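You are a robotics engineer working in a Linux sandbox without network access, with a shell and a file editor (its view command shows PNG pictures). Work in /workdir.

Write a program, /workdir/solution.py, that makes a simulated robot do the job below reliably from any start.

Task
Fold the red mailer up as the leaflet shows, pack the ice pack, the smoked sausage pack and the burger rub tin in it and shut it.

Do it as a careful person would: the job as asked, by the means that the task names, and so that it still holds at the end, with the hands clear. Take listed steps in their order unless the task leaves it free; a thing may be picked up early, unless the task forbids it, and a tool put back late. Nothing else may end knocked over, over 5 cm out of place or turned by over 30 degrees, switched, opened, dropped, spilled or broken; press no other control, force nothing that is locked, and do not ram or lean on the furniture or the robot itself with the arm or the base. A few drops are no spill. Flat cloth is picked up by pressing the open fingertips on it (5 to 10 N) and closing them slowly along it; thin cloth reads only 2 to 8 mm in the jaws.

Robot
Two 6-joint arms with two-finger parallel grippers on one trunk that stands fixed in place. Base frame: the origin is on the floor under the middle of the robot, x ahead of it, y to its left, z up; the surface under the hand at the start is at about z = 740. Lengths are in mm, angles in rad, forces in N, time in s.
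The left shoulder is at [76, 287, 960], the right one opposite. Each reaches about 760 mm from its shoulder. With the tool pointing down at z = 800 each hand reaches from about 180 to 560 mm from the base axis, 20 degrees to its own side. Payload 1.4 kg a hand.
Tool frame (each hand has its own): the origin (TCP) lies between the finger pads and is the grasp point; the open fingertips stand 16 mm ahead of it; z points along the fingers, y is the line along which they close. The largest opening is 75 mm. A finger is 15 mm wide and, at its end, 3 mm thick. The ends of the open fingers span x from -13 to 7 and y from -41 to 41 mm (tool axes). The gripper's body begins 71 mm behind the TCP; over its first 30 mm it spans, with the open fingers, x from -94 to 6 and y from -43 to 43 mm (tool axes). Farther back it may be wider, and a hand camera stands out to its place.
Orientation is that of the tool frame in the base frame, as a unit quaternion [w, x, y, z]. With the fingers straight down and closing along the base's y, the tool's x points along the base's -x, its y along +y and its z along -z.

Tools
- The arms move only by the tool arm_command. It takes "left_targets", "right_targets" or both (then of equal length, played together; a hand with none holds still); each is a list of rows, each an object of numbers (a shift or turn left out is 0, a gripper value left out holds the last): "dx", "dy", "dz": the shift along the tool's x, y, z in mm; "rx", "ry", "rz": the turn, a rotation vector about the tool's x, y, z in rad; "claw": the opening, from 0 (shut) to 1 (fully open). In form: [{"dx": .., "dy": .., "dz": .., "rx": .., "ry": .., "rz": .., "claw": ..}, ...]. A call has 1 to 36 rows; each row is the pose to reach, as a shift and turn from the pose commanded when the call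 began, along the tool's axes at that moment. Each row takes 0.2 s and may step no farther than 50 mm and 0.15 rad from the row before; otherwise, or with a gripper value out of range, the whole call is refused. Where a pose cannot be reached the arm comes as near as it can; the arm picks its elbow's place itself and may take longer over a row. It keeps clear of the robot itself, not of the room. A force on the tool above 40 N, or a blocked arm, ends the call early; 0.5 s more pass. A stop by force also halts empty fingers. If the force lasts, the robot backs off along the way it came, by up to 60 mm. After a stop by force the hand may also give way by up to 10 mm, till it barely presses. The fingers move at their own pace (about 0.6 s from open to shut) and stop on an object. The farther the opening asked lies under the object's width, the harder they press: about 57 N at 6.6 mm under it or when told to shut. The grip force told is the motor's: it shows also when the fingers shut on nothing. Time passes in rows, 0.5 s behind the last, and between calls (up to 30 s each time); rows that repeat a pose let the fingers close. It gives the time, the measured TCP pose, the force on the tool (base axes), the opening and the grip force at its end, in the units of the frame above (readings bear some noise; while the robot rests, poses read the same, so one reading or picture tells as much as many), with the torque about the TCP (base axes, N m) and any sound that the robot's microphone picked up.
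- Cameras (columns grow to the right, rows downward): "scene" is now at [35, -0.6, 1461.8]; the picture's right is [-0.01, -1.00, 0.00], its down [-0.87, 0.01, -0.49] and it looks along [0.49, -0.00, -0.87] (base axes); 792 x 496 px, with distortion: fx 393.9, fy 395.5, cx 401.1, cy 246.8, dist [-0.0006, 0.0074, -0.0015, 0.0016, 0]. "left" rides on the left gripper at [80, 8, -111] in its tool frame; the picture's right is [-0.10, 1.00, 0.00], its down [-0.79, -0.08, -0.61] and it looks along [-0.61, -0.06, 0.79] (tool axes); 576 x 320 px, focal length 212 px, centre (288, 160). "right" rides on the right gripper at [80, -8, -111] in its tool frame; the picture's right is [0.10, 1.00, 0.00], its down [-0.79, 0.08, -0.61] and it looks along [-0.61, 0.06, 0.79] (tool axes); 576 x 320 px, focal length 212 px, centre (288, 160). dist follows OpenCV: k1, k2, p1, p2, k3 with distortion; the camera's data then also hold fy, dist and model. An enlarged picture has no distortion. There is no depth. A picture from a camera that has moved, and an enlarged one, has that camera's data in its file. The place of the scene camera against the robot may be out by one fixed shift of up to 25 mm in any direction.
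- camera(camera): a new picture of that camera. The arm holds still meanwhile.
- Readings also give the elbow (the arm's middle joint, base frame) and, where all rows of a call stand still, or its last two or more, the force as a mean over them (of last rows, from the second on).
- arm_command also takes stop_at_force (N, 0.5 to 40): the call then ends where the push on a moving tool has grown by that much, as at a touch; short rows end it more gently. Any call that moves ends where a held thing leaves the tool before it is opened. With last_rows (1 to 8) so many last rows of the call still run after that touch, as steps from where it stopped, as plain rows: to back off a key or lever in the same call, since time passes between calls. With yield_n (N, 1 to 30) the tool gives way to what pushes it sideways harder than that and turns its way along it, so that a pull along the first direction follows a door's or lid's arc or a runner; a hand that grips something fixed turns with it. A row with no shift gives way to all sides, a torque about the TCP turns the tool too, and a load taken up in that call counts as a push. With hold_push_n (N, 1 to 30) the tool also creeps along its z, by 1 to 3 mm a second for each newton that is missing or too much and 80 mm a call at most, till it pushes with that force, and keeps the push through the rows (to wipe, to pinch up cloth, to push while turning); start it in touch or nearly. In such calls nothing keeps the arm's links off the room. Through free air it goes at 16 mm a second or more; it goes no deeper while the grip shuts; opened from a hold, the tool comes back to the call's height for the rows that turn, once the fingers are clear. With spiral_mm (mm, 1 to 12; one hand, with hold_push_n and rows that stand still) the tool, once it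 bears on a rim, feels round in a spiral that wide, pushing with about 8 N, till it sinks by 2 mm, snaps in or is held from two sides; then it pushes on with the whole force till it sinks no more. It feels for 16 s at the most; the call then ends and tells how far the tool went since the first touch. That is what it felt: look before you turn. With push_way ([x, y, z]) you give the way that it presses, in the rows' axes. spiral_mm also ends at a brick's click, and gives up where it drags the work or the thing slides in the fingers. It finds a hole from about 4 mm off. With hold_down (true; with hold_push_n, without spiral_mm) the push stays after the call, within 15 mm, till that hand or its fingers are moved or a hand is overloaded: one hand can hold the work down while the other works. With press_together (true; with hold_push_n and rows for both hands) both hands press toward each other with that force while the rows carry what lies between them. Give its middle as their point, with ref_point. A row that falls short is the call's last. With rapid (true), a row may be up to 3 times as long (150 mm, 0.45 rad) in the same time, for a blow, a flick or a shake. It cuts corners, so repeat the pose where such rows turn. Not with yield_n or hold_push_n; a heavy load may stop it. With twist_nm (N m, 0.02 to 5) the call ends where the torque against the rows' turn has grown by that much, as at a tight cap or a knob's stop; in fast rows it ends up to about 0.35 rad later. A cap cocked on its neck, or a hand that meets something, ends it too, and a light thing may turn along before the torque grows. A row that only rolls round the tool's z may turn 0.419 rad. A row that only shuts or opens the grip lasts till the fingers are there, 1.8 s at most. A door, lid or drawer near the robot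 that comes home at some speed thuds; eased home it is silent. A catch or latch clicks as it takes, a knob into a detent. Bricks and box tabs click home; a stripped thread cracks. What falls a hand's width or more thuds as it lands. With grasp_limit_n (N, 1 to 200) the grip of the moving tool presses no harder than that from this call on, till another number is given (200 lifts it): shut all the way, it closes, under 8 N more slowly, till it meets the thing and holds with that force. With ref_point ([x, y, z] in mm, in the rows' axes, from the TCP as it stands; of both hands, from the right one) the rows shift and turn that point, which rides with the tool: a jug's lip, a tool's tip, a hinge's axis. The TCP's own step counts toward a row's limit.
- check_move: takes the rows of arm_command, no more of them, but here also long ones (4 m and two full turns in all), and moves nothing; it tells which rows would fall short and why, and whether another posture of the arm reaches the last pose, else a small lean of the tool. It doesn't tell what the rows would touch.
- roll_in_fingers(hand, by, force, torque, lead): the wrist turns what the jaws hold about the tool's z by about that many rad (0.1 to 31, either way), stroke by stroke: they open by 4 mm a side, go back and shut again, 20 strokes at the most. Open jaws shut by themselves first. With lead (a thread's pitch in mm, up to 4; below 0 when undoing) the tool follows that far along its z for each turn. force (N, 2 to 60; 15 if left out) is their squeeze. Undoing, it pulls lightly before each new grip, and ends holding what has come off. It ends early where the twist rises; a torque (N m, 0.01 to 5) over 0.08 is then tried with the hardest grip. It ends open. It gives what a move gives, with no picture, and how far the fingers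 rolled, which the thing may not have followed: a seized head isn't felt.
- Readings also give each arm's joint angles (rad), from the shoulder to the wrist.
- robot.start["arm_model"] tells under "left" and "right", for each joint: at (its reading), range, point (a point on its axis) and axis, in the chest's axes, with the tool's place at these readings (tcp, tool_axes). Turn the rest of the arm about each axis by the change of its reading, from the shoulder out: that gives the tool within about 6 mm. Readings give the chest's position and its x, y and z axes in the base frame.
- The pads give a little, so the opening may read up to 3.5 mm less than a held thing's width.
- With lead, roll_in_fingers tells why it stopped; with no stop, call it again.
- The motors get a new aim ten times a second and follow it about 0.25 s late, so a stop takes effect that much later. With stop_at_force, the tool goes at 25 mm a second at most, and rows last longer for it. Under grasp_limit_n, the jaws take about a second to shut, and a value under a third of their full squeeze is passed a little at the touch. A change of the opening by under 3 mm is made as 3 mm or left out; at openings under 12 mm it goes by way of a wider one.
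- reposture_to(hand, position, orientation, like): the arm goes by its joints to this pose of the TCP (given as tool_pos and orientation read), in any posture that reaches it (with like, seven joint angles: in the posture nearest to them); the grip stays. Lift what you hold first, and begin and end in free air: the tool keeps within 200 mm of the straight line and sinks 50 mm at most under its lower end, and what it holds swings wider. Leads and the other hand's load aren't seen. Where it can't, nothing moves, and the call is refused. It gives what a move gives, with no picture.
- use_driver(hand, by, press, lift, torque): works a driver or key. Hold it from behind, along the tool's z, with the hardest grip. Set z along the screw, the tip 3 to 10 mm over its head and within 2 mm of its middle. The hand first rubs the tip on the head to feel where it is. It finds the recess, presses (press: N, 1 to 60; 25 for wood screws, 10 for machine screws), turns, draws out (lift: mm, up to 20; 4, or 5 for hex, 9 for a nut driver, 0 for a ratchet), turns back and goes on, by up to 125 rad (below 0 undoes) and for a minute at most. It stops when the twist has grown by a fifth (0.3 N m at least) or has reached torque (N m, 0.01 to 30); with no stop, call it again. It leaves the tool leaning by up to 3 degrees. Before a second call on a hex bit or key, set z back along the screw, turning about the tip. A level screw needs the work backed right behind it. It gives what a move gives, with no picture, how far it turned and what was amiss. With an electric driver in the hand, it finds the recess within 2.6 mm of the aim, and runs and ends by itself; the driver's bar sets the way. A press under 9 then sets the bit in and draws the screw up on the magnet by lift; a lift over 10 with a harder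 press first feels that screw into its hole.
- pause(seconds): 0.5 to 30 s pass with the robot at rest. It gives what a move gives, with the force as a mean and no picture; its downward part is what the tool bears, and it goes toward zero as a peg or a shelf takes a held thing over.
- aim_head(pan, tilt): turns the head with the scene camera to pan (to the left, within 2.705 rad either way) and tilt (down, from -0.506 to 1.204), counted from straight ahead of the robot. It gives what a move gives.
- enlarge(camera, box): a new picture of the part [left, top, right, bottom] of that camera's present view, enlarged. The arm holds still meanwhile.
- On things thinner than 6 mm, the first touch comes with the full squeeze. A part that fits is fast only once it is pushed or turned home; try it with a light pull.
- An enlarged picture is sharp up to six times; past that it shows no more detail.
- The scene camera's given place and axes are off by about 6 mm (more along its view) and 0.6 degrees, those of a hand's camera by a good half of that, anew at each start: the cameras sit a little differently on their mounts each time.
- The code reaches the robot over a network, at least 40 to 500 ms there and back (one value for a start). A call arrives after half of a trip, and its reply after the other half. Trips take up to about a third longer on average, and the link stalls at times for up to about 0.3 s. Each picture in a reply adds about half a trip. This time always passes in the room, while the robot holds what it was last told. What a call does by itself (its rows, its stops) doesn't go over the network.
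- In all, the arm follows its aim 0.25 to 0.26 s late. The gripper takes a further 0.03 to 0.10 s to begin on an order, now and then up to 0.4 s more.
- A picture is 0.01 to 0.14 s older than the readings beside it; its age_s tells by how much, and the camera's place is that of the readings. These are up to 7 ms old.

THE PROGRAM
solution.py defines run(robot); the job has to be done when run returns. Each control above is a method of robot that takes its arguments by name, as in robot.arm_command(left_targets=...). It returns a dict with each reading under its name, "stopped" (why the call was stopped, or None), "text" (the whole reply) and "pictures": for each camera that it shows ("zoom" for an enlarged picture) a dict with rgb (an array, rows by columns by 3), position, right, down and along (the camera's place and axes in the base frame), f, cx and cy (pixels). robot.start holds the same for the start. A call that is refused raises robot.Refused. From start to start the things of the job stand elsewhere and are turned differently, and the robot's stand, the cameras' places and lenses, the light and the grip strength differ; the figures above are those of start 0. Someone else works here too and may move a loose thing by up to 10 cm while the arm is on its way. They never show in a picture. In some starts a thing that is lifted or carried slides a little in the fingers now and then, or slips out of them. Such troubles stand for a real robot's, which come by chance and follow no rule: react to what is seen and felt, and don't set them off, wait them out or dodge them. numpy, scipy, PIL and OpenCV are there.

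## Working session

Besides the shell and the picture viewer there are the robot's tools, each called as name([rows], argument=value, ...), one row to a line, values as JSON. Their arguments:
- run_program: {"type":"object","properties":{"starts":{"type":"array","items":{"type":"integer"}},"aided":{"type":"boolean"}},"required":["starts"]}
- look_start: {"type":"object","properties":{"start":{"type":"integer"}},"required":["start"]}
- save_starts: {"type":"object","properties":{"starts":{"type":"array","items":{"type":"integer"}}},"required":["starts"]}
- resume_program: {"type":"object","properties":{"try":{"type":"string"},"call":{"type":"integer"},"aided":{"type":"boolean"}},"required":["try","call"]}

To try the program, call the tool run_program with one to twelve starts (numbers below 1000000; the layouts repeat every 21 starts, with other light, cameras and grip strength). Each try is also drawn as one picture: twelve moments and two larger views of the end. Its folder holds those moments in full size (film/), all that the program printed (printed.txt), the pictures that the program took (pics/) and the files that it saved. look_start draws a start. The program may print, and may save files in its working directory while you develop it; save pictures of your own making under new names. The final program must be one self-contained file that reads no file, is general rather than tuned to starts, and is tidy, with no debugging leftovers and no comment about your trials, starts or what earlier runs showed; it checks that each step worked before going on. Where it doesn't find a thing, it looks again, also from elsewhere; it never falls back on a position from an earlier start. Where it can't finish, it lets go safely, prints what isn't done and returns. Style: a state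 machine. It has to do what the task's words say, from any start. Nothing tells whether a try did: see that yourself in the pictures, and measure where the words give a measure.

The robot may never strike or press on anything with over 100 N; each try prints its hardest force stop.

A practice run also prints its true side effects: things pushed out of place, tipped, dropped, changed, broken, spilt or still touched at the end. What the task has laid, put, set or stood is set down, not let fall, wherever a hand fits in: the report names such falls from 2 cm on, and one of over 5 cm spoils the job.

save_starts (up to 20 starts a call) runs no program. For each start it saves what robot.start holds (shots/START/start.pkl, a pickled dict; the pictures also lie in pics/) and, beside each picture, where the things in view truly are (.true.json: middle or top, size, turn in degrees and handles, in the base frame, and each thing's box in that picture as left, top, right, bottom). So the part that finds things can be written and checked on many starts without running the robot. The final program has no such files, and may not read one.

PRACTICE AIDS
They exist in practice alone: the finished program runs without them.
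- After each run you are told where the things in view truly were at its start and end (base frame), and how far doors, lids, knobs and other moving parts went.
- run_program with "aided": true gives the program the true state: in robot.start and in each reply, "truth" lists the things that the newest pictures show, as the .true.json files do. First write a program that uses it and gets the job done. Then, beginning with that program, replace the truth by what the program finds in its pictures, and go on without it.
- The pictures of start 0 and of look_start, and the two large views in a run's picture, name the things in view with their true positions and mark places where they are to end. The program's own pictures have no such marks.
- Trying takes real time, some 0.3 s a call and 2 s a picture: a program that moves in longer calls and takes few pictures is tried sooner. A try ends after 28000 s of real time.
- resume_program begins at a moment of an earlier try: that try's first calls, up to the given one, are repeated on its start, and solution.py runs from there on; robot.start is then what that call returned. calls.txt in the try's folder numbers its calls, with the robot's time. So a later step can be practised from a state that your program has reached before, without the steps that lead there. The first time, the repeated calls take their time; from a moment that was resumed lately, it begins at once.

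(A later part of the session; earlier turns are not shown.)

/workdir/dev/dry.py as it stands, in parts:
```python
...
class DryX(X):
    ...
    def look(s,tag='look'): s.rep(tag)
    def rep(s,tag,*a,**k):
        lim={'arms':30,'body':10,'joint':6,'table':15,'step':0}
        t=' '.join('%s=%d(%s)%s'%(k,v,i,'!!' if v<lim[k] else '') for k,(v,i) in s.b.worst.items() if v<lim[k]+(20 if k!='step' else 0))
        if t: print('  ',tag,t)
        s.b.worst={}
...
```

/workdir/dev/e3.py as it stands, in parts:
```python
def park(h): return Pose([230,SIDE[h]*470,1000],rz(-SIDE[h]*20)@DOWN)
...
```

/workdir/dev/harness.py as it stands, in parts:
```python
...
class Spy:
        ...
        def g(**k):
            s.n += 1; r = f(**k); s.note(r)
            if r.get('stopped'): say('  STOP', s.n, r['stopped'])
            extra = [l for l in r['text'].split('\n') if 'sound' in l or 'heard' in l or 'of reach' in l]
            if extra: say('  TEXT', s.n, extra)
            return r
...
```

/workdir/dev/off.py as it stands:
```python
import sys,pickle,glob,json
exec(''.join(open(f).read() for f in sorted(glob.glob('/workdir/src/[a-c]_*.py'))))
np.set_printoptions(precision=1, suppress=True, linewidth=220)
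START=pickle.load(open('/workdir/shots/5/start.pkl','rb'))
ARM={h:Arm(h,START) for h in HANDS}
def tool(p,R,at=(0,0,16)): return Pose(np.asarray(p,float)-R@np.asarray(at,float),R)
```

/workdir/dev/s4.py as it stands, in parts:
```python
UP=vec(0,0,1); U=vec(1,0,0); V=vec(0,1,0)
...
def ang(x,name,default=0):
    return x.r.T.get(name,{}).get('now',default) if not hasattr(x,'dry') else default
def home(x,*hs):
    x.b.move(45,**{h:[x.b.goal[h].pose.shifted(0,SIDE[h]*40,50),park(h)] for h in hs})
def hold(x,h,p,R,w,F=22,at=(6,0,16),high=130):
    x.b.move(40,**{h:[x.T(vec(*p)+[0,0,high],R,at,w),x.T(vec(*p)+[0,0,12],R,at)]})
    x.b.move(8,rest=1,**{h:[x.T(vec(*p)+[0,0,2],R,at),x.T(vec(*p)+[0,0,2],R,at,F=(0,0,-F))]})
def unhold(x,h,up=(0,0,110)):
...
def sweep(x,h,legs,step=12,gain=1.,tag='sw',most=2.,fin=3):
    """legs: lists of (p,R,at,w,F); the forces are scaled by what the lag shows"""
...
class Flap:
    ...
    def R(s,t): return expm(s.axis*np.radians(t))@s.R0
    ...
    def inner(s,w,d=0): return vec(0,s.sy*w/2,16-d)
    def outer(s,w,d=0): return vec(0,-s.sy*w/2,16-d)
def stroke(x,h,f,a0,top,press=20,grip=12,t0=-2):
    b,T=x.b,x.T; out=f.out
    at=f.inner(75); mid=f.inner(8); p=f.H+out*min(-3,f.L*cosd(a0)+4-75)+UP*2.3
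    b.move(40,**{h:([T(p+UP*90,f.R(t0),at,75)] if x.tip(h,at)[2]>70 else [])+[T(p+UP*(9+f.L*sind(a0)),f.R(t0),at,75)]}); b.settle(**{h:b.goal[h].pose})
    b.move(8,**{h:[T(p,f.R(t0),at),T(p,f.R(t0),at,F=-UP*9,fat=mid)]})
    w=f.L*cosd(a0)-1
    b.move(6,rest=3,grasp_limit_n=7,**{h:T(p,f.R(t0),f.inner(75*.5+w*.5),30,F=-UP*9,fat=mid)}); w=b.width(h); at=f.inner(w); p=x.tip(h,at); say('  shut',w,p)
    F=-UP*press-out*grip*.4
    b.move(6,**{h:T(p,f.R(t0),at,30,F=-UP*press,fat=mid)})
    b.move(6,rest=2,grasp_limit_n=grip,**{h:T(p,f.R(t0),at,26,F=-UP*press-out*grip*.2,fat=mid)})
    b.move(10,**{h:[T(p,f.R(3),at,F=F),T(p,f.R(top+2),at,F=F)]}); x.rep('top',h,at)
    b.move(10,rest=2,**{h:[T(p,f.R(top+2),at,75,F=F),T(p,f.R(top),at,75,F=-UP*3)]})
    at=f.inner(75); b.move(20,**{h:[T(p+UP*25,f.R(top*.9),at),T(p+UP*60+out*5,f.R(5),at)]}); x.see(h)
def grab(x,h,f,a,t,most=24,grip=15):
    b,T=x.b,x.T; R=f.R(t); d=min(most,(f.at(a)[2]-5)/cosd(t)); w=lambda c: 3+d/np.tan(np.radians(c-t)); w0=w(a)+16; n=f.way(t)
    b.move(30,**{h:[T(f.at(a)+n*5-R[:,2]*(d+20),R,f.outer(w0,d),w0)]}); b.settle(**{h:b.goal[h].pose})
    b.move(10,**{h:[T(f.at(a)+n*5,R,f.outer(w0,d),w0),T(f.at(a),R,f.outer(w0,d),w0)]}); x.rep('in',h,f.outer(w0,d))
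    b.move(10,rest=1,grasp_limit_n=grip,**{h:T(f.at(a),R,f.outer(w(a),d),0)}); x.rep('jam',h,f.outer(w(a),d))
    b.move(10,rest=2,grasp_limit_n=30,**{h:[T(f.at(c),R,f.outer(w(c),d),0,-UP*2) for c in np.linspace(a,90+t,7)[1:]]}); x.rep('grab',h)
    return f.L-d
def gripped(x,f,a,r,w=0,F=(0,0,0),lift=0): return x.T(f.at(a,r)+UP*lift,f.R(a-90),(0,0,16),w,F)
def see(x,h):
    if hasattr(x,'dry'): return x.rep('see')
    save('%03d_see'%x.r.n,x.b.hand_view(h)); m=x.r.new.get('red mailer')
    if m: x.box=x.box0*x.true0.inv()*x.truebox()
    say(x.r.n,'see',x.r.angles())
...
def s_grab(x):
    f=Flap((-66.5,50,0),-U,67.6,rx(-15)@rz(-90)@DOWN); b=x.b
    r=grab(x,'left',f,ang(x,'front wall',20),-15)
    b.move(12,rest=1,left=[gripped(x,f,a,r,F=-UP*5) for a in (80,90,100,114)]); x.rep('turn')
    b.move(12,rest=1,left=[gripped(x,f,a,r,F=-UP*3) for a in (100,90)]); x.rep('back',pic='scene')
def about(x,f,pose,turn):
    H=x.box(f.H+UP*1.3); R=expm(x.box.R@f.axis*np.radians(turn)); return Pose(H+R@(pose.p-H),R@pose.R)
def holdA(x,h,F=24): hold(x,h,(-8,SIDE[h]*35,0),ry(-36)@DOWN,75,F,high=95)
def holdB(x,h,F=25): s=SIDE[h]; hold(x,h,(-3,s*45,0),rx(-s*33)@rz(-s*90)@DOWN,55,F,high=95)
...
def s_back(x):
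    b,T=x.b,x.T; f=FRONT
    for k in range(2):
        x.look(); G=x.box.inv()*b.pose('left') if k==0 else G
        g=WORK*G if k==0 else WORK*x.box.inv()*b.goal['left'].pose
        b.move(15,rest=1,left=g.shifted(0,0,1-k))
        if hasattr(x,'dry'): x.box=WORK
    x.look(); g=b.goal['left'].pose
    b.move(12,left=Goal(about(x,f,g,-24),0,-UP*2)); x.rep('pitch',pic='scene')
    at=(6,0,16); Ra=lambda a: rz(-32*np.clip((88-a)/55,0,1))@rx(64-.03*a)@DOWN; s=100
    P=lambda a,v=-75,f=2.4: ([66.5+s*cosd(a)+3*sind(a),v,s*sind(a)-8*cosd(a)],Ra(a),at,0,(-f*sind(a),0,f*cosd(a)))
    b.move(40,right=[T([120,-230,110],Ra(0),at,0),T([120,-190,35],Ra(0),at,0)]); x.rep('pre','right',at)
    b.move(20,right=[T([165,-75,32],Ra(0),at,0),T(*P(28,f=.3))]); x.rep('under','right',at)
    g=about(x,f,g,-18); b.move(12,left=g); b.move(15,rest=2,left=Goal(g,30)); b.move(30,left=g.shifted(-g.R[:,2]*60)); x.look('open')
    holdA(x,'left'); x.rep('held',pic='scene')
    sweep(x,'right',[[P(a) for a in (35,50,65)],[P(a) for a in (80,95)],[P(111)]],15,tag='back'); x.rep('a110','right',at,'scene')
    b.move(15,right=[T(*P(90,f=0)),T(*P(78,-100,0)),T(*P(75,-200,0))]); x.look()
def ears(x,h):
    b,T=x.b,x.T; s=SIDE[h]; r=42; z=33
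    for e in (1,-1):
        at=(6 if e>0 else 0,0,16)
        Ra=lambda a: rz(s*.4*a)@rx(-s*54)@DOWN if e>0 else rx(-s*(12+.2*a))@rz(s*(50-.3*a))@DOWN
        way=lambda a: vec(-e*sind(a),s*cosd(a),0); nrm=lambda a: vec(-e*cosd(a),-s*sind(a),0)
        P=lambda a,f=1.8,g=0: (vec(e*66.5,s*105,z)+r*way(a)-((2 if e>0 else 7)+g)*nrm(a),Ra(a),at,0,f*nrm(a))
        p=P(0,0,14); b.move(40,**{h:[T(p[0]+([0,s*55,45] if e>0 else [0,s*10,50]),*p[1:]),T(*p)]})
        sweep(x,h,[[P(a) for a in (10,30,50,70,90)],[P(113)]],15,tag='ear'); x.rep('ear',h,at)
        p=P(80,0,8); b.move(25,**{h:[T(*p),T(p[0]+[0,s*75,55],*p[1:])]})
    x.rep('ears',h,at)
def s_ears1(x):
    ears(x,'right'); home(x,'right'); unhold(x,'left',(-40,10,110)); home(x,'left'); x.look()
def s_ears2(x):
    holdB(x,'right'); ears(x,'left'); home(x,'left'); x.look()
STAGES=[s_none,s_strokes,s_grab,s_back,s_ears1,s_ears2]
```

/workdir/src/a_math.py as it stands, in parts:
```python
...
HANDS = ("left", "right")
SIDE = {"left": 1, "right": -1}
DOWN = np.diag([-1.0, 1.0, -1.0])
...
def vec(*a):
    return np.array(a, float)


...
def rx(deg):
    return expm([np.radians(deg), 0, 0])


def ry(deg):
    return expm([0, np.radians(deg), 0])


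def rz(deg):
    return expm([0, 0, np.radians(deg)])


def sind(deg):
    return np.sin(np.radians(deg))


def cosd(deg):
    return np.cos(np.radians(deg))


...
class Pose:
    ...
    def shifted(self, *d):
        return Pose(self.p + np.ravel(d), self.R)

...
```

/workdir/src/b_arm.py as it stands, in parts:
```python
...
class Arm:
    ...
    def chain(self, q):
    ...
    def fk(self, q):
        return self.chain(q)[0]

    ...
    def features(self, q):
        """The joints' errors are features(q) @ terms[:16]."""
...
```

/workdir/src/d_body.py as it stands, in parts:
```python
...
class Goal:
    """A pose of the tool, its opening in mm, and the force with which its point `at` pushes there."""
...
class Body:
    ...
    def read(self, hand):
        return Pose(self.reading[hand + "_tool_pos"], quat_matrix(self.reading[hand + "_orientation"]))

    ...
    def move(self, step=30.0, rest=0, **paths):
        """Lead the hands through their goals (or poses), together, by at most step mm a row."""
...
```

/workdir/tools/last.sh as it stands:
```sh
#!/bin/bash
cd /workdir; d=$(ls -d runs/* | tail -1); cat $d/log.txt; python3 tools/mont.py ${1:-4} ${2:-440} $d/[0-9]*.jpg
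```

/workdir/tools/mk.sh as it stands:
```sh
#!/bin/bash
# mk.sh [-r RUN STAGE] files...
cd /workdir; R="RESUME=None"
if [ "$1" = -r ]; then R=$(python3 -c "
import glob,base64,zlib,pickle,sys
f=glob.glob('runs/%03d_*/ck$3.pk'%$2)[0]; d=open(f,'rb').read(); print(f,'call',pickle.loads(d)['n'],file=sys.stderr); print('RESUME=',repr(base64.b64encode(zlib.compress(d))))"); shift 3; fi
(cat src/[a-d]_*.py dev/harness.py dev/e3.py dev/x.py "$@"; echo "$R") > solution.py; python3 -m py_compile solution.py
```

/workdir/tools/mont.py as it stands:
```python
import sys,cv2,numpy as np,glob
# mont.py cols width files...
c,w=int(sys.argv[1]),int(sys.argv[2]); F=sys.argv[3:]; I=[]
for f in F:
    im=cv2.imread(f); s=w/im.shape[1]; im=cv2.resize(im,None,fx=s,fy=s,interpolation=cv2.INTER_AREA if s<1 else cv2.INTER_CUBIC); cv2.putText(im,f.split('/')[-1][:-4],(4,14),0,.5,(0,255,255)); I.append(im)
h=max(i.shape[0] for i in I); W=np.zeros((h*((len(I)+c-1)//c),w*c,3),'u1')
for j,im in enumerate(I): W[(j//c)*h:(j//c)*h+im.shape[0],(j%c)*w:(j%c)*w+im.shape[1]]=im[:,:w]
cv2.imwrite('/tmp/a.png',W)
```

resume_program(try="runs/032_start5", call=103, aided=true)

```text
start 5: the program ran to its end; ended at 333 s after 115 calls; force stops 1, the hardest at 41 N; side effects: order box is still touched; order box front is still touched; picture: runs/035_start5/film.png
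truly, at the start (base frame, mm): red mailer middle [392.0, 21.0, 741.0], turned -81.0 degrees; ice pack middle [523.0, -243.0, 749.0], turned 84.0 degrees; red mailer inside top [396.0, 22.0, 743.0], turned -81.0 degrees; smoked sausage pack middle [309.0, 390.0, 749.0], turned 0.0 degrees; burger rub tin middle [394.0, -354.0, 749.0], turned -58.0 degrees; red mailer right front ear middle [317.0, -128.0, 741.0], turned to -0.0 degrees (shut 90.0, open 0.0); red mailer right wall top middle [422.0, -156.0, 741.0], turned to 0.0 degrees (shut 90.0, open 0.0); red mailer right inner wall middle [428.0, -192.0, 741.0], turned to 0.0 degrees (shut 90.0, open 0.0); red mailer right outer wall middle [416.0, -119.0, 741.0], turned to 0.0 degrees (shut 90.0, open 0.0); red mailer left front ear middle [272.0, 138.0, 741.0], turned to -0.0 degrees (shut 90.0, open 0.0); red mailer left outer wall middle [369.0, 162.0, 741.0], turned to 0.0 degrees (shut 90.0, open 0.0); red mailer left wall top middle [363.0, 199.0, 741.0], turned to 0.0 degrees (shut 90.0, open 0.0); red mailer right back ear middle [513.0, -96.0, 741.0], turned to 0.0 degrees (shut 90.0, open 0.0); red mailer front wall middle [293.0, 5.0, 741.0], turned to 0.0 degrees (shut 90.0, open 0.0); red mailer left inner wall middle [357.0, 235.0, 741.0], turned to 0.0 degrees (shut 90.0, open 0.0); red mailer left back ear middle [468.0, 171.0, 741.0], turned to 0.0 degrees (shut 90.0, open 0.0)
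truly, at the end (base frame, mm): red mailer middle [409.0, 92.0, 746.0], turned -81.0 degrees; ice pack middle [526.0, -244.0, 749.0], turned 83.0 degrees; red mailer inside top [413.0, 93.0, 748.0], turned -81.0 degrees; smoked sausage pack middle [309.0, 390.0, 749.0], turned 0.0 degrees; burger rub tin middle [394.0, -354.0, 749.0], turned -58.0 degrees; red mailer front wall middle [337.0, 80.0, 781.0], turned to 77.1 degrees (shut 90.0, open 0.0); red mailer left front ear middle [316.0, 213.0, 784.0], turned to 0.2 degrees (shut 90.0, open 0.0); red mailer right outer wall middle [432.0, -49.0, 744.0], turned to 1.8 degrees (shut 90.0, open 0.0); red mailer right front ear middle [359.0, -54.0, 777.0], turned to 0.4 degrees (shut 90.0, open 0.0); red mailer back wall middle [508.0, 108.0, 744.0], turned to 1.6 degrees (shut 90.0, open 0.0); red mailer right wall top middle [438.0, -85.0, 744.0], turned to 0.1 degrees (shut 90.0, open 0.0); red mailer left outer wall middle [386.0, 233.0, 750.0], turned to 0.0 degrees (shut 90.0, open 0.0); red mailer right back ear middle [528.0, -25.0, 742.0], turned to 1.5 degrees (shut 90.0, open 0.0); red mailer left wall top middle [380.0, 270.0, 751.0], turned to -0.0 degrees (shut 90.0, open 0.0); red mailer right inner wall middle [444.0, -122.0, 744.0], turned to 0.0 degrees (shut 90.0, open 0.0); red mailer left inner wall middle [374.0, 306.0, 752.0], turned to -0.0 degrees (shut 90.0, open 0.0)
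truly, parts that move: red mailer right front ear turns from 90 (shut) to 0 (open) degrees: -0 at the start, -0 to 0.4 on the way, 0.4 at the end; red mailer right wall top turns from 90 (shut) to 0 (open) degrees: 0 at the start, 0 to 0.1 on the way, 0.1 at the end; red mailer right inner wall turns from 90 (shut) to 0 (open) degrees: 0 at the start, 0 to 0 on the way, 0 at the end; red mailer right outer wall turns from 90 (shut) to 0 (open) degrees: 0 at the start, 0 to 1.8 on the way, 1.8 at the end; red mailer left front ear turns from 90 (shut) to 0 (open) degrees: -0 at the start, -0 to 0.2 on the way, 0.2 at the end; red mailer left outer wall turns from 90 (shut) to 0 (open) degrees: 0 at the start, 0 to 0.3 on the way, 0 at the end; red mailer left wall top turns from 90 (shut) to 0 (open) degrees: 0 at the start, 0 to 0 on the way, -0 at the end; red mailer right back ear turns from 90 (shut) to 0 (open) degrees: 0 at the start, 0 to 1.6 on the way, 1.5 at the end
```

```bash
cd /workdir; tools/last.sh 5 360
```

```text
104 see Fwall=88 box [428.0, 31.0, 742.0] 1 tilt 0
107 see Fwall=77 box [374.0, 69.0, 742.0] 4 tilt 0
114 top tip [-47.6  46.4  33.4] goal [-50.1  50.   40. ] F [-6.   1.5  4.3] w 2/29 | Fwall=110 box [380.0, 73.0, 741.0] 4 tilt 0
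121 see Fwall=62 box [379.0, 74.0, 742.0] 4 tilt 0
130 see Fwall=76 box [374.0, 66.0, 742.0] 5 tilt 0
133 top tip [-51.2  46.6  33. ] goal [-50.1  50.   40. ] F [-4.   0.1  4.3] w 2/29 | Fwall=112 box [374.0, 66.0, 741.0] 5 tilt 0
141 see Fwall=66 box [376.0, 67.0, 741.0] 6 tilt 0
150 see Fwall=77 box [372.0, 68.0, 742.0] 5 tilt 0
153 top tip [-50.8  45.9  31.5] goal [-50.1  50.   40. ] F [-1.9  0.5  3.5] w 2/29 | Fwall=112 box [373.0, 69.0, 741.0] 5 tilt 0
162 see Fwall=66 box [375.0, 70.0, 742.0] 6 tilt 0
== checkpoint 4 call 162 t 274.5
    sw tip [-56.2  52.8  41.3] goal [-42.3  60.   47.5] lag 8.5 f 5.1 soft 5.5 F [-10.8   1.5   4.8]
    sw tip [-53.9  52.2  41.1] goal [-32.6  60.   40.9] lag 15.2 f 6.8 soft 4.2 F [-9.2  1.5 13.6]
    sw tip [-52.7  52.3  40.9] goal [-32.6  60.   40.9] lag 14.2 f 9.7 soft 4.2 F [-7.2  0.1 15.4]
    sw tip [-52.3  51.8  40.9] goal [-32.6  60.   40.9] lag 14.0 f 11.0 soft 4.3 F [-11.4   4.3  15.8]
179 top tip [-52.   47.1  44.6] goal [-32.6  55.1  44.3] F [-11.4   4.3  15.8] w 3/30 | Fwall=98 box [376.0, 71.0, 741.0] 5 tilt 0
182 see Fwall=83 box [376.0, 71.0, 741.0] 5 tilt 0
    sw tip [-57.6  50.8  41.5] goal [-42.3  60.   47.5] lag 9.8 f 5.1 soft 5.6 F [-4.9 -0.1  4.1]
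    sw tip [-53.2  50.5  39.6] goal [-23.5  60.   30.8] lag 22.5 f 7.7 soft 3.2 F [-9.2  4.2 25.8]
    sw tip [-52.3  50.7  39.3] goal [-23.5  60.   30.8] lag 21.8 f 12.0 soft 3.2 F [-7.2  4.6 23.7]
    sw tip [-52.2  50.6  39.4] goal [-23.5  60.   30.8] lag 21.8 f 12.0 soft 3.2 F [-9.9  3.7 25.4]
191 top tip [-51.6  46.   43.1] goal [-23.5  55.1  34.2] F [-9.9  3.7 25.4] w 3/31 | Fwall=101 box [376.0, 71.0, 741.0] 5 tilt 0
194 see Fwall=83 box [376.0, 71.0, 741.0] 5 tilt 0
    sw tip [-57.6  51.2  41.4] goal [-42.3  60.   47.5] lag 9.7 f 5.1 soft 5.5 F [-10.8   0.5   4.9]
    sw tip [-54.   50.3  35. ] goal [-17.3  60.   18.6] lag 25.3 f 8.3 soft 2.7 F [-6.   8.6 34.7]
  STOP 200 stopped in row 1 (left hand): the force on the tool passed its limit at 41 N (the readings are from after the stop); the commanded pose is now the measured one
    sw tip [-61.5  47.7  42. ] goal [-17.3  60.   18.6] lag 34.0 f 13.0 soft 2.9 F [0.4 0.3 1.1]
    sw tip [-46.9  47.8  37.6] goal [-17.3  60.   18.6] lag 26.0 f 13.0 soft 2.7 F [-6.3  6.3 29. ]
203 top tip [-46.1  43.2  41.4] goal [-17.3  55.1  22.1] F [-6.3  6.3 29. ] w 3/30 | Fwall=101 box [385.0, 72.0, 742.0] 7 tilt 0
206 see Bwall=1 Fwall=80 RBear=1 ROwall=1 box [385.0, 78.0, 745.0] 6 tilt 2
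    sw tip [-20.3  59.7  45.2] goal [-42.3  60.   47.5] lag -19.9 f 5.1 soft 4.8 F [-4.8 -0.  -0.2]
    sw tip [-8.2 48.9 37.3] goal [-14.9  60.    8.9] lag 27.9 f 2.7 soft 2.8 F [-8.6  8.4 28.6]
    sw tip [-8.1 51.5 34.3] goal [-14.9  60.    8.9] lag 24.8 f 10.7 soft 2.8 F [-9.6  7.4 31.3]
    sw tip [-8.  51.7 34.1] goal [-14.9  60.    8.9] lag 24.7 f 13.7 soft 2.8 F [-6.7  6.8 35.9]
215 top tip [-8.1 47.  37.8] goal [-14.9  55.1  12.4] F [-6.7  6.8 35.9] w 3/30 | Fwall=89 RBear=1 box [441.0, 79.0, 742.0] 3 tilt 0
218 see Bwall=1 Fwall=77 RBear=1 ROwall=1 box [409.0, 92.0, 746.0] 9 tilt 2
== checkpoint 5 call 218 t 332.1
```

```bash
cd /workdir
cat > /tmp/q.py <<'E'
exec(open('/workdir/dev/off.py').read())
L=sum([pickle.load(open(f,'rb')) for f in glob.glob('/workdir/runs/03[345]*/qlog.pk')],[])
for h in HANDS:
    a=ARM[h]; E=[];S=[];Fe=[];P=[]
    for hh,qs,q0,q1,w,F,Tq,wd,gf in L:
        if hh!=h or (0.8<wd<5 and gf>10) or np.abs(w).max()>2.5: continue
        path=np.vstack([q0,qs]); s=np.zeros(6)
        for j in range(6):
            pos=0; 
            for d in np.diff(path[:,j]): pos=np.clip(pos+d/np.radians(.6),-1,1)
            s[j]=pos
        e=np.degrees(q1-qs[-1]); E.append(e); S.append(s); Fe.append(a.features(q1)[1:5,12:].diagonal()); P.append(a.fk(q1).p-a.fk(qs[-1]).p)
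    E,S,Fe,P=map(np.array,(E,S,Fe,P)); np.set_printoptions(precision=2)
    print(h,len(E),'mean',E.mean(0),'sd',E.std(0),'xyz',P.mean(0),P.std(0))
    for j in range(6):
        A=np.c_[np.ones(len(E)),S[:,j],Fe[:,j-1] if 0<j<5 else 0*S[:,j]]; c=np.linalg.lstsq(A,E[:,j],rcond=None)[0]; print('  j',j+1,c,'res %.2f'%(E[:,j]-A@c).std(), 'load',A[:,2].mean().round(2),A[:,2].std().round(2))
E
python3 /tmp/q.py
```

```text
left 39 mean [-0.27  1.32  1.23 -3.87 -0.3  -0.38] sd [0.3  0.65 0.87 0.81 0.42 0.43] xyz [ 4.03 -2.07 -8.64] [2.92 1.91 3.14]
  j 1 [-0.24 -0.17  0.  ] res 0.26 load 0.0 0.0
  j 2 [ 2.13  0.02 -0.14] res 0.62 load 5.89 1.38
  j 3 [-4.93 -0.27  1.54] res 0.51 load 3.97 0.4
  j 4 [-2.65 -0.21 -2.18] res 0.59 load 0.55 0.28
  j 5 [-0.08 -0.33 -1.73] res 0.29 load 0.05 0.15
  j 6 [-0.31 -0.24  0.  ] res 0.38 load 0.0 0.0
right 9 mean [-0.49 -0.24 -0.03  0.07 -0.09 -0.2 ] sd [0.27 0.44 0.42 0.42 0.27 0.24] xyz [ 2.46 -2.96  2.03] [2.51 1.62 3.33]
  j 1 [-0.47 -0.23  0.  ] res 0.13 load 0.0 0.0
  j 2 [-0.39 -0.45  0.04] res 0.23 load 8.16 2.08
  j 3 [ 0.38 -0.1  -0.1 ] res 0.40 load 4.08 0.5
  j 4 [-0.06 -0.05  0.26] res 0.41 load 0.47 0.32
  j 5 [ 0.08 -0.28 -0.64] res 0.06 load 0.3 0.17
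  j 6 [-0.23 -0.1   0.  ] res 0.22 load 0.0 0.0
```

```bash
cd /workdir
python3 - <<'E'
s=open('dev/s4.py').read()
s=s.replace("b.move(10,**{h:[T(p,f.R(3),at,F=F),T(p,f.R(top+2),at,F=F)]})","b.move(10,rest=15,**{h:[T(p,f.R(3),at,F=F),T(p,f.R(top+2),at,F=F)]})")
s=s.replace("""    b.move(12,rest=1,left=[gripped(x,f,a,r,F=-UP*5) for a in (80,90,100,114)]); x.rep('turn')
    b.move(12,rest=1,left=[gripped(x,f,a,r,F=-UP*3) for a in (100,90)]); x.rep('back',pic='scene')""",
"""    b.move(12,rest=30,left=[gripped(x,f,a,r,F=-UP*5) for a in (80,90,100,118)]); x.rep('turn')
    b.move(12,rest=1,left=[gripped(x,f,a,r,F=-UP*1) for a in (100,85,72)]); x.rep('back',pic=None)""")
s=s.replace("    b.move(12,left=Goal(about(x,f,g,-24),0,-UP*2)); x.rep('pitch',pic='scene')","    b.move(20,rest=1,left=about(x,f,g,-5).shifted(0,0,95)); x.rep('pitch',pic='scene')")
s=s.replace("g=about(x,f,g,-18); b.move(12,left=g)","g=about(x,f,g,4); b.move(15,left=g.shifted(0,0,2))")
s=s.replace("[P(111)]],15,tag='back')","[P(113)]],15,tag='back',most=3.5,fin=5)").replace("P=lambda a,v=-75,f=2.4:","P=lambda a,v=-80,f=None:").replace("Ra(a),at,0,(-f*sind(a),0,f*cosd(a)))","Ra(a),at,0,vec(-sind(a),0,cosd(a))*(1+a/26 if f is None else f))").replace("T([165,-75,32]","T([165,-80,32]").replace("T(*P(90,f=0)),T(*P(78,-100,0)),T(*P(75,-200,0))","T(*P(90,f=2)),T(*P(65,-100,0)),T(*P(60,-200,0))")
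s=s.replace("def holdA(x,h,F=24): hold(x,h,(-8,SIDE[h]*35,0),ry(-36)","def holdA(x,h,F=28): hold(x,h,(-12,SIDE[h]*15,0),ry(-30)")
s=s.replace("    at=(6,0,16); Ra=lambda a: rz(-32","    b.move(40,rest=3,right=Goal(park('right'),0))\n    at=(6,0,16); Ra=lambda a: rz(-32")
i=s.index("def ears("); j=s.index("def s_ears1")
s=s[:i]+'''def ears(x,h):
    b,T=x.b,x.T; s=SIDE[h]; r=42; z=30
    b.move(40,rest=4,**{h:Goal(b.goal[h].pose,0)})
    for e,name in ((1,'back wall'),(-1,'front wall')):
        wall=ang(x,name,65); W=ry(e*(90-wall))
        at=(6 if e>0 else 0,0,16)
        Ra=lambda a: rz(s*.4*min(a,110))@rx(-s*54)@DOWN if e>0 else rx(-s*(12+.2*a))@rz(s*(50-.3*a))@DOWN
        way=lambda a: W@vec(-e*sind(a),s*cosd(a),0); nrm=lambda a: W@vec(-e*cosd(a),-s*sind(a),0)
        P=lambda a,k=1,g=0: (vec(e*66.5,s*105,0)+W@UP*z+r*way(a)-((2 if e>0 else 7)+g)*nrm(a),Ra(a),at,0,k*(.8+a/28)*nrm(a))
        p=P(0,0,14); b.move(40,**{h:[T(p[0]+([0,s*55,45] if e>0 else [0,s*10,50]),*p[1:]),T(*p)]})
        sweep(x,h,[[P(a) for a in (10,30,50,70,90)],[P(125)]],15,tag='ear'); x.rep('ear',h,at)
        p=P(65,0,8); b.move(25,**{h:[T(*P(95,.4)),T(*p),T(p[0]+[0,s*60,55],*p[1:])]})
    x.rep('ears',h,at)
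'''+s[j:]
s=s.replace("STAGES=[s_none,s_strokes,s_grab,s_back,s_ears1,s_ears2]",'''def chain(s,al,be,r,u):
    q=vec(108.2,1.3)+68*vec(cosd(al),sind(al))+6.9*vec(cosd((al+be)/2),sind((al+be)/2))+r*vec(cosd(be),sind(be)); return vec(u,s*q[0],q[1])
def side_lift(x,h):
    b,T=x.b,x.T; s=SIDE[h]; u=-12; name=h+' inner wall'
    f=Flap((u,s*183.1,0),V*s,65.7,DOWN); stroke(x,h,f,0,42,16,9)
    a=ang(x,name,22)+ang(x,h+' wall top',0); f=Flap((u,s*183.1,0),V*s,65.7,ry(-15)@DOWN); r=grab(x,h,f,a,a-48)
    C=lambda al,be,F: (chain(s,al,be,r,u),f.R(be-90),(0,0,16),0,F)
    b.move(12,rest=20,**{h:[T(*C(0,be,-UP*3)) for be in (80,100,122)]}); x.rep('bent',h)
    nrm=lambda al: vec(0,-s*sind(al),cosd(al))
    sweep(x,h,[[C(al,122,nrm(al)*(.5+al/12)) for al in leg] for leg in ((15,30,45),(60,75),(88,))],12,tag='swing',fin=3); x.rep('swung',h)
    b.move(12,rest=15,**{h:T(*C(88,122,nrm(88)*7))})
    b.move(12,**{h:[T(*C(al,118,nrm(al)*(al-55)/6)) for al in (75,55)]}); g=b.goal[h].pose
    b.move(12,rest=3,**{h:Goal(g,50)}); b.move(25,**{h:Goal(g.shifted(-g.R[:,2]*45),75)}); x.see(h); x.look()
def side_roll(x,h):
    b,T=x.b,x.T; s=SIDE[h]; u=-12; f=Flap((u,s*183.1,0),V*s,65.7,ry(-15)@DOWN); r=48
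    al=ang(x,h+' outer wall',53); be=al+ang(x,h+' wall top',30)+ang(x,h+' inner wall',35); at=f.inner(75)+[0,f.sy*2,0]
    nrm=lambda a: vec(0,-s*sind(a),cosd(a))
    P=lambda al,be,F,g=0: (chain(s,al,be,r,u)-nrm(be)*(2+g),f.R(0),at,75,F)
    p=P(al,be,UP*0,12); b.move(25,**{h:[T(p[0]+UP*35+V*s*10,*p[1:]),T(*p)]}); x.rep('pre',h,at)
    for al,be,F in ((68,150,2.5),(78,175,4),(82,200,5),(84,215,6)):
        b.move(10,rest=1,**{h:T(*P(al,be,nrm(be)*F-V*s*1.5))}); x.rep('roll',h,at)
    for w,z,F in ((45,28,5),(30,22,8),(18,18,8),(0,18,8)):
        b.move(8,rest=5,grasp_limit_n=40,**{h:T(vec(u,s*111,z),f.R(0),f.outer(max(w,11)),w,-V*s*F-UP*4)}); x.rep('squeeze',h)
    b.move(8,rest=3,**{h:T(vec(u,s*105,18),f.R(0),w=45)}); b.move(20,**{h:T(vec(u,s*105,110),f.R(0))}); x.see(h); home(x,h); x.look()
STAGES=[s_none,s_strokes,s_grab,s_back,s_ears1,s_ears2,lambda x:side_lift(x,'left'),lambda x:side_roll(x,'left')]''')
open('dev/s4.py','w').write(s)
E
python3 dev/dry.py "378 20 0" dev/s4.py; echo "STAGES=STAGES[:6]" > /tmp/n.py; tools/mk.sh -r 27 1 dev/q5.py dev/s4.py /tmp/n.py
```

```text
box 378 20 0
   top joint=10(l4) table=28(lknuckle)
   see joint=15(l4) table=13(lknuckle)!!
   top table=28(lknuckle)
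   see joint=15(l4) table=13(lknuckle)!!
   in body=28(lplateA)
   turn joint=24(l4)
   pre joint=8(r4) table=33(rplateA)
   under table=28(rj5)
   held body=1(lcam)!!
   ear table=30(rknuckle)
   look joint=8(r4) body=10(lcam)
   ear joint=8(l4) table=30(lknuckle)
   look joint=8(l4)
   top joint=11(l4) table=23(lknuckle)
   see table=5(lknuckle)!!
   swung arms=16(wrist/fore)!! joint=21(l4)
   see arms=17(wrist/fore)!! joint=18(l4)
   pre joint=25(l4)
   look joint=8(l4)
   rows 715 calls 96runs/027_start5/ck1.pk call 38
```

```bash
cd /workdir; sed -i 's/C(al,122,nrm(al)/C(al,min(122,140-al*.4),nrm(al)/; s/C(88,122,/C(88,105,/; s/C(al,118,/C(al,110,/' dev/s4.py; python3 dev/dry.py "378 20 0" dev/s4.py -s 5 9;  tools/mk.sh -r 27 1 dev/q5.py dev/s4.py /tmp/n.py
```

```text
box 378 20 0
   ear joint=8(l4) table=30(lknuckle)
   look joint=8(l4)
   top joint=12(l4) table=23(lknuckle)
   see table=5(lknuckle)!!
   see step=-11(l)!!
   look joint=8(l4)
   rows 331 calls 45runs/027_start5/ck1.pk call 38
```

resume_program(try="runs/027_start5", call=38, aided=true)

```text
start 5: the program ran to its end; ended at 157 s after 94 calls; force stops 0; side effects: none; picture: runs/036_start5/film.png
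truly, at the start (base frame, mm): red mailer middle [392.0, 21.0, 741.0], turned -81.0 degrees; ice pack middle [523.0, -243.0, 749.0], turned 84.0 degrees; red mailer inside top [396.0, 22.0, 743.0], turned -81.0 degrees; smoked sausage pack middle [309.0, 390.0, 749.0], turned 0.0 degrees; burger rub tin middle [394.0, -354.0, 749.0], turned -58.0 degrees; red mailer right front ear middle [317.0, -128.0, 741.0], turned to -0.0 degrees (shut 90.0, open 0.0); red mailer right wall top middle [422.0, -156.0, 741.0], turned to 0.0 degrees (shut 90.0, open 0.0); red mailer right inner wall middle [428.0, -192.0, 741.0], turned to 0.0 degrees (shut 90.0, open 0.0); red mailer right outer wall middle [416.0, -119.0, 741.0], turned to 0.0 degrees (shut 90.0, open 0.0); red mailer left front ear middle [272.0, 138.0, 741.0], turned to -0.0 degrees (shut 90.0, open 0.0); red mailer left outer wall middle [369.0, 162.0, 741.0], turned to 0.0 degrees (shut 90.0, open 0.0); red mailer left wall top middle [363.0, 199.0, 741.0], turned to 0.0 degrees (shut 90.0, open 0.0); red mailer right back ear middle [513.0, -96.0, 741.0], turned to 0.0 degrees (shut 90.0, open 0.0); red mailer front wall middle [293.0, 5.0, 741.0], turned to 0.0 degrees (shut 90.0, open 0.0); red mailer left inner wall middle [357.0, 235.0, 741.0], turned to 0.0 degrees (shut 90.0, open 0.0); red mailer left back ear middle [468.0, 171.0, 741.0], turned to 0.0 degrees (shut 90.0, open 0.0)
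truly, at the end (base frame, mm): red mailer middle [388.0, 27.0, 742.0], turned -91.0 degrees; ice pack middle [523.0, -243.0, 749.0], turned 84.0 degrees; red mailer inside top [392.0, 27.0, 743.0], turned -91.0 degrees; burger rub tin middle [394.0, -354.0, 749.0], turned -58.0 degrees; red mailer right lid wing middle [587.0, -99.0, 742.0], turned to 1.4 degrees (shut 90.0, open 0.0); red mailer front wall middle [309.0, 29.0, 773.0], turned to 67.1 degrees (shut 90.0, open 0.0); red mailer right back ear middle [485.0, -109.0, 742.0], turned to 1.3 degrees (shut 90.0, open 0.0); red mailer lid middle [588.0, 24.0, 742.0], turned to 0.0 degrees (shut 90.0, open 0.0); red mailer back wall middle [489.0, 26.0, 742.0], turned to -0.0 degrees (shut 90.0, open 0.0); red mailer left outer wall middle [391.0, 170.0, 742.0], turned to 0.1 degrees (shut 90.0, open 0.0); red mailer left front ear middle [312.0, 164.0, 772.0], turned to -0.0 degrees (shut 90.0, open 0.0); red mailer right outer wall middle [386.0, -115.0, 742.0], turned to 0.5 degrees (shut 90.0, open 0.0); red mailer right front ear middle [307.0, -106.0, 772.0], turned to -0.0 degrees (shut 90.0, open 0.0); red mailer left back ear middle [490.0, 161.0, 742.0], turned to 0.0 degrees (shut 90.0, open 0.0); red mailer left wall top middle [392.0, 207.0, 742.0], turned to 0.0 degrees (shut 90.0, open 0.0); red mailer tuck flap middle [683.0, 22.0, 742.0], turned to 0.2 degrees (shut 90.0, open 0.0)
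truly, parts that move: red mailer right front ear turns from 90 (shut) to 0 (open) degrees: -0 at the start, -0 to -0 on the way, -0 at the end; red mailer right wall top turns from 90 (shut) to 0 (open) degrees: 0 at the start, 0 to 0.2 on the way, 0.2 at the end; red mailer right inner wall turns from 90 (shut) to 0 (open) degrees: 0 at the start, 0 to 0 on the way, -0 at the end; red mailer right outer wall turns from 90 (shut) to 0 (open) degrees: 0 at the start, 0 to 1.6 on the way, 0.5 at the end; red mailer left front ear turns from 90 (shut) to 0 (open) degrees: -0 at the start, -0 to -0 on the way, -0 at the end; red mailer left outer wall turns from 90 (shut) to 0 (open) degrees: 0 at the start, 0 to 0.1 on the way, 0.1 at the end; red mailer left wall top turns from 90 (shut) to 0 (open) degrees: 0 at the start, 0 to 0 on the way, 0 at the end; red mailer right back ear turns from 90 (shut) to 0 (open) degrees: 0 at the start, 0 to 1.6 on the way, 1.3 at the end
```

```bash
cd /workdir; tools/last.sh 6 300
```

```text
  shut 67.7 [-66.7  50.1   1.9]
55 top tip [-63.2  47.7  -0. ] goal [-66.7  50.1   1.9] F [-8.5  1.4 21.2] w 63/10 | Fwall=38 box [377.0, 23.0, 741.0] 2 tilt 0
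60 see Fwall=17 box [377.0, 24.0, 742.0] 2 tilt 0
  shut 62.7 [-66.5  49.1   1.6]
75 top tip [-61.6  47.6   0. ] goal [-66.5  49.1   1.6] F [-5.8  0.7 20.6] w 61/10 | Fwall=57 box [378.0, 23.0, 742.0] 2 tilt 0
80 see Fwall=29 box [379.0, 23.0, 742.0] 2 tilt 0
== checkpoint 2 call 80 t 97.8
91 in tip [-126.2   49.8   34. ] goal [-125.5   50.    34.3] F [-0.8  0.8  1.1] w 45/0 | Fwall=29 box [379.0, 23.0, 742.0] 2 tilt 0
94 jam tip [-124.8   50.1   33.5] goal [-125.5   50.    34.3] F [ 0.1  1.4 -2.4] w 30/0 | Fwall=30 box [382.0, 23.0, 742.0] 3 tilt 0
97 grab tip [-75.4  38.9  46.6] goal [-76.5  43.8  44.6] F [-0.3 -1.1  2.1] w 3/29 | Bwall=1 Fwall=70 box [384.0, 19.0, 744.0] 3 tilt 1
102 turn tip [-41.7  44.6  40.5] goal [-46.   50.   39.8] F [-1.2 -1.7  5.5] w 3/29 | Fwall=115 box [384.0, 23.0, 741.0] 2 tilt 0
104 back tip [-78.4  45.2  44. ] goal [-80.   50.   42.8] F [ 1.9 -1.1  0.8] w 3/29 | 
== checkpoint 3 call 104 t 127.2
105 look | Fwall=71 box [381.0, 25.0, 742.0] 3 tilt 0
108 look | Fwall=71 box [388.0, 25.0, 742.0] -1 tilt 0
111 look | Fwall=71 box [388.0, 26.0, 742.0] -1 tilt 0
114 pitch tip [-83.5  45.6 133.9] goal [-81.8  44.7 138.8] F [ 1.4 -0.6 -0.6] w 3/28 | Fwall=54 box [385.0, 28.0, 816.0] -1 tilt 14
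119 pre tip [ 120.8 -192.    34.6] goal [ 120. -190.   35.] F [-0.  -0.3  1.4] w 0/43 | Fwall=54 box [385.0, 27.0, 817.0] -1 tilt 14
122 under tip [158.7 -83.   34.6] goal [156.2 -80.   39.9] F [ 2.1  0.3 -2.5] w 0/43 | Fwall=54 lid=1 box [387.0, 42.0, 814.0] 1 tilt 14
129 open | Fwall=67 RBear=1 RLwing=1 box [388.0, 27.0, 742.0] -1 tilt 0
['File "solution.py", line 699, in s_back', 'File "solution.py", line 681, in holdA'] <run_path>.OutOfReach: left hand would fall short: row 8, 9 (row 8: the arm would meet the robot's body; short by 5.0 mm and 0.017 rad; no clear posture reaches the last pose from here; it does with the tool turned by [-0.192, 0.192, 0.017] rad about the base axes)
```

View /tmp/a.png

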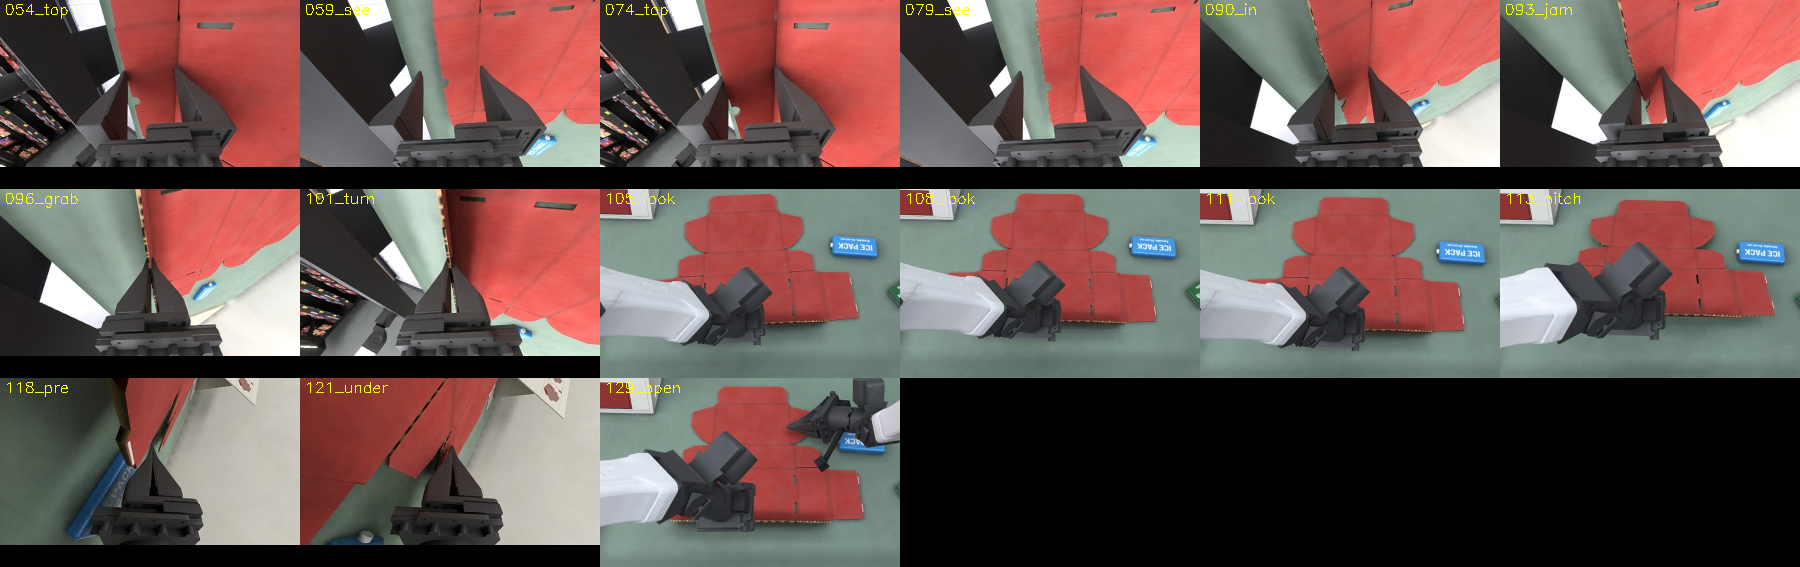

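```bash
cd /workdir; python3 - <<'E'
s=open('dev/s4.py').read()
s=s.replace("def hold(x,h,p,R,w,F=22,at=(6,0,16),high=130):","def hold(x,h,p,R,w,F=22,at=(6,0,16),high=130,side=(0,0,0)):").replace("F=(0,0,-F))]})","F=vec(0,0,-F)+side)]})")
s=s.replace("ry(-30)@DOWN,75,F,high=95)","ry(-32)@DOWN,75,F,high=95,side=(7,0,0))")
s=s.replace(".shifted(0,0,95))",".shifted(0,0,70))")
s=s.replace("@rx(64-.03*a)@DOWN","@rx(np.interp(a,[0,28],[55,63]))@DOWN").replace("T([120,-190,35]","T([130,-185,8]").replace("[T([165,-80,32],Ra(0),at,0),","[T([160,-125,7],Ra(0),at,0),")
open('dev/s4.py','w').write(s)
E
python3 dev/dry.py "378 20 0" dev/s4.py -s 2 4;  tools/mk.sh -r 36 3 dev/q5.py dev/s4.py /tmp/n.py
```

```text
box 378 20 0
   in joint=11(l4) body=28(lplateA)
   turn joint=24(l4)
   pre joint=8(r4) table=17(rknuckle)
   under table=16(rknuckle)
   a110 joint=25(r5)
   look joint=25(r5)
   rows 183 calls 23runs/036_start5/ck3.pk call 104
```

resume_program(try="runs/036_start5", call=104, aided=true)

```text
start 5: the program ran to its end; ended at 246 s after 98 calls; force stops 0; side effects: order box is still touched; picture: runs/037_start5/film.png
truly, at the start (base frame, mm): red mailer middle [392.0, 21.0, 741.0], turned -81.0 degrees; ice pack middle [523.0, -243.0, 749.0], turned 84.0 degrees; red mailer inside top [396.0, 22.0, 743.0], turned -81.0 degrees; smoked sausage pack middle [309.0, 390.0, 749.0], turned 0.0 degrees; burger rub tin middle [394.0, -354.0, 749.0], turned -58.0 degrees; red mailer right front ear middle [317.0, -128.0, 741.0], turned to -0.0 degrees (shut 90.0, open 0.0); red mailer right wall top middle [422.0, -156.0, 741.0], turned to 0.0 degrees (shut 90.0, open 0.0); red mailer right inner wall middle [428.0, -192.0, 741.0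], turned to 0.0 degrees (shut 90.0, open 0.0); red mailer right outer wall middle [416.0, -119.0, 741.0], turned to 0.0 degrees (shut 90.0, open 0.0); red mailer left front ear middle [272.0, 138.0, 741.0], turned to -0.0 degrees (shut 90.0, open 0.0); red mailer left outer wall middle [369.0, 162.0, 741.0], turned to 0.0 degrees (shut 90.0, open 0.0); red mailer left wall top middle [363.0, 199.0, 741.0], turned to 0.0 degrees (shut 90.0, open 0.0); red mailer right back ear middle [513.0, -96.0, 741.0], turned to 0.0 degrees (shut 90.0, open 0.0); red mailer front wall middle [293.0, 5.0, 741.0], turned to 0.0 degrees (shut 90.0, open 0.0); red mailer left inner wall middle [357.0, 235.0, 741.0], turned to 0.0 degrees (shut 90.0, open 0.0); red mailer left back ear middle [468.0, 171.0, 741.0], turned to 0.0 degrees (shut 90.0, open 0.0)
truly, at the end (base frame, mm): red mailer middle [398.0, 46.0, 741.0], turned -86.0 degrees; ice pack middle [525.0, -240.0, 749.0], turned 84.0 degrees; red mailer inside top [402.0, 47.0, 743.0], turned -86.0 degrees; smoked sausage pack middle [309.0, 390.0, 749.0], turned 0.0 degrees; burger rub tin middle [394.0, -354.0, 749.0], turned -58.0 degrees; red mailer right outer wall middle [407.0, -96.0, 742.0], turned to 0.1 degrees (shut 90.0, open 0.0); red mailer right front ear middle [344.0, -75.0, 784.0], turned to 64.2 degrees (shut 90.0, open 0.0); red mailer front wall middle [313.0, 41.0, 770.0], turned to 57.4 degrees (shut 90.0, open 0.0); red mailer back wall middle [498.0, 53.0, 742.0], turned to 0.0 degrees (shut 90.0, open 0.0); red mailer right wall top middle [410.0, -133.0, 742.0], turned to 0.1 degrees (shut 90.0, open 0.0); red mailer right back ear middle [506.0, -82.0, 742.0], turned to 0.0 degrees (shut 90.0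, open 0.0); red mailer right inner wall middle [412.0, -170.0, 742.0], turned to 0.1 degrees (shut 90.0, open 0.0); red mailer left front ear middle [330.0, 159.0, 784.0], turned to 67.8 degrees (shut 90.0, open 0.0); red mailer left outer wall middle [389.0, 189.0, 742.0], turned to 0.3 degrees (shut 90.0, open 0.0); red mailer lid middle [597.0, 59.0, 742.0], turned to -0.0 degrees (shut 90.0, open 0.0); red mailer left back ear middle [488.0, 188.0, 742.0], turned to 0.7 degrees (shut 90.0, open 0.0)
truly, parts that move: red mailer right front ear turns from 90 (shut) to 0 (open) degrees: -0 at the start, -3.3 to 122 on the way, 64.2 at the end; red mailer right wall top turns from 90 (shut) to 0 (open) degrees: 0 at the start, 0 to 0.1 on the way, 0.1 at the end; red mailer right inner wall turns from 90 (shut) to 0 (open) degrees: 0 at the start, 0 to 0.1 on the way, 0.1 at the end; red mailer right outer wall turns from 90 (shut) to 0 (open) degrees: 0 at the start, 0 to 1.5 on the way, 0.1 at the end; red mailer left front ear turns from 90 (shut) to 0 (open) degrees: -0 at the start, -1.9 to 128.4 on the way, 67.8 at the end; red mailer left outer wall turns from 90 (shut) to 0 (open) degrees: 0 at the start, 0 to 1.8 on the way, 0.3 at the end; red mailer left wall top turns from 90 (shut) to 0 (open) degrees: 0 at the start, 0 to 1 on the way, 1 at the end; red mailer right back ear turns from 90 (shut) to 0 (open) degrees: 0 at the start, -1.6 to 1.3 on the way, 0 at the end
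```

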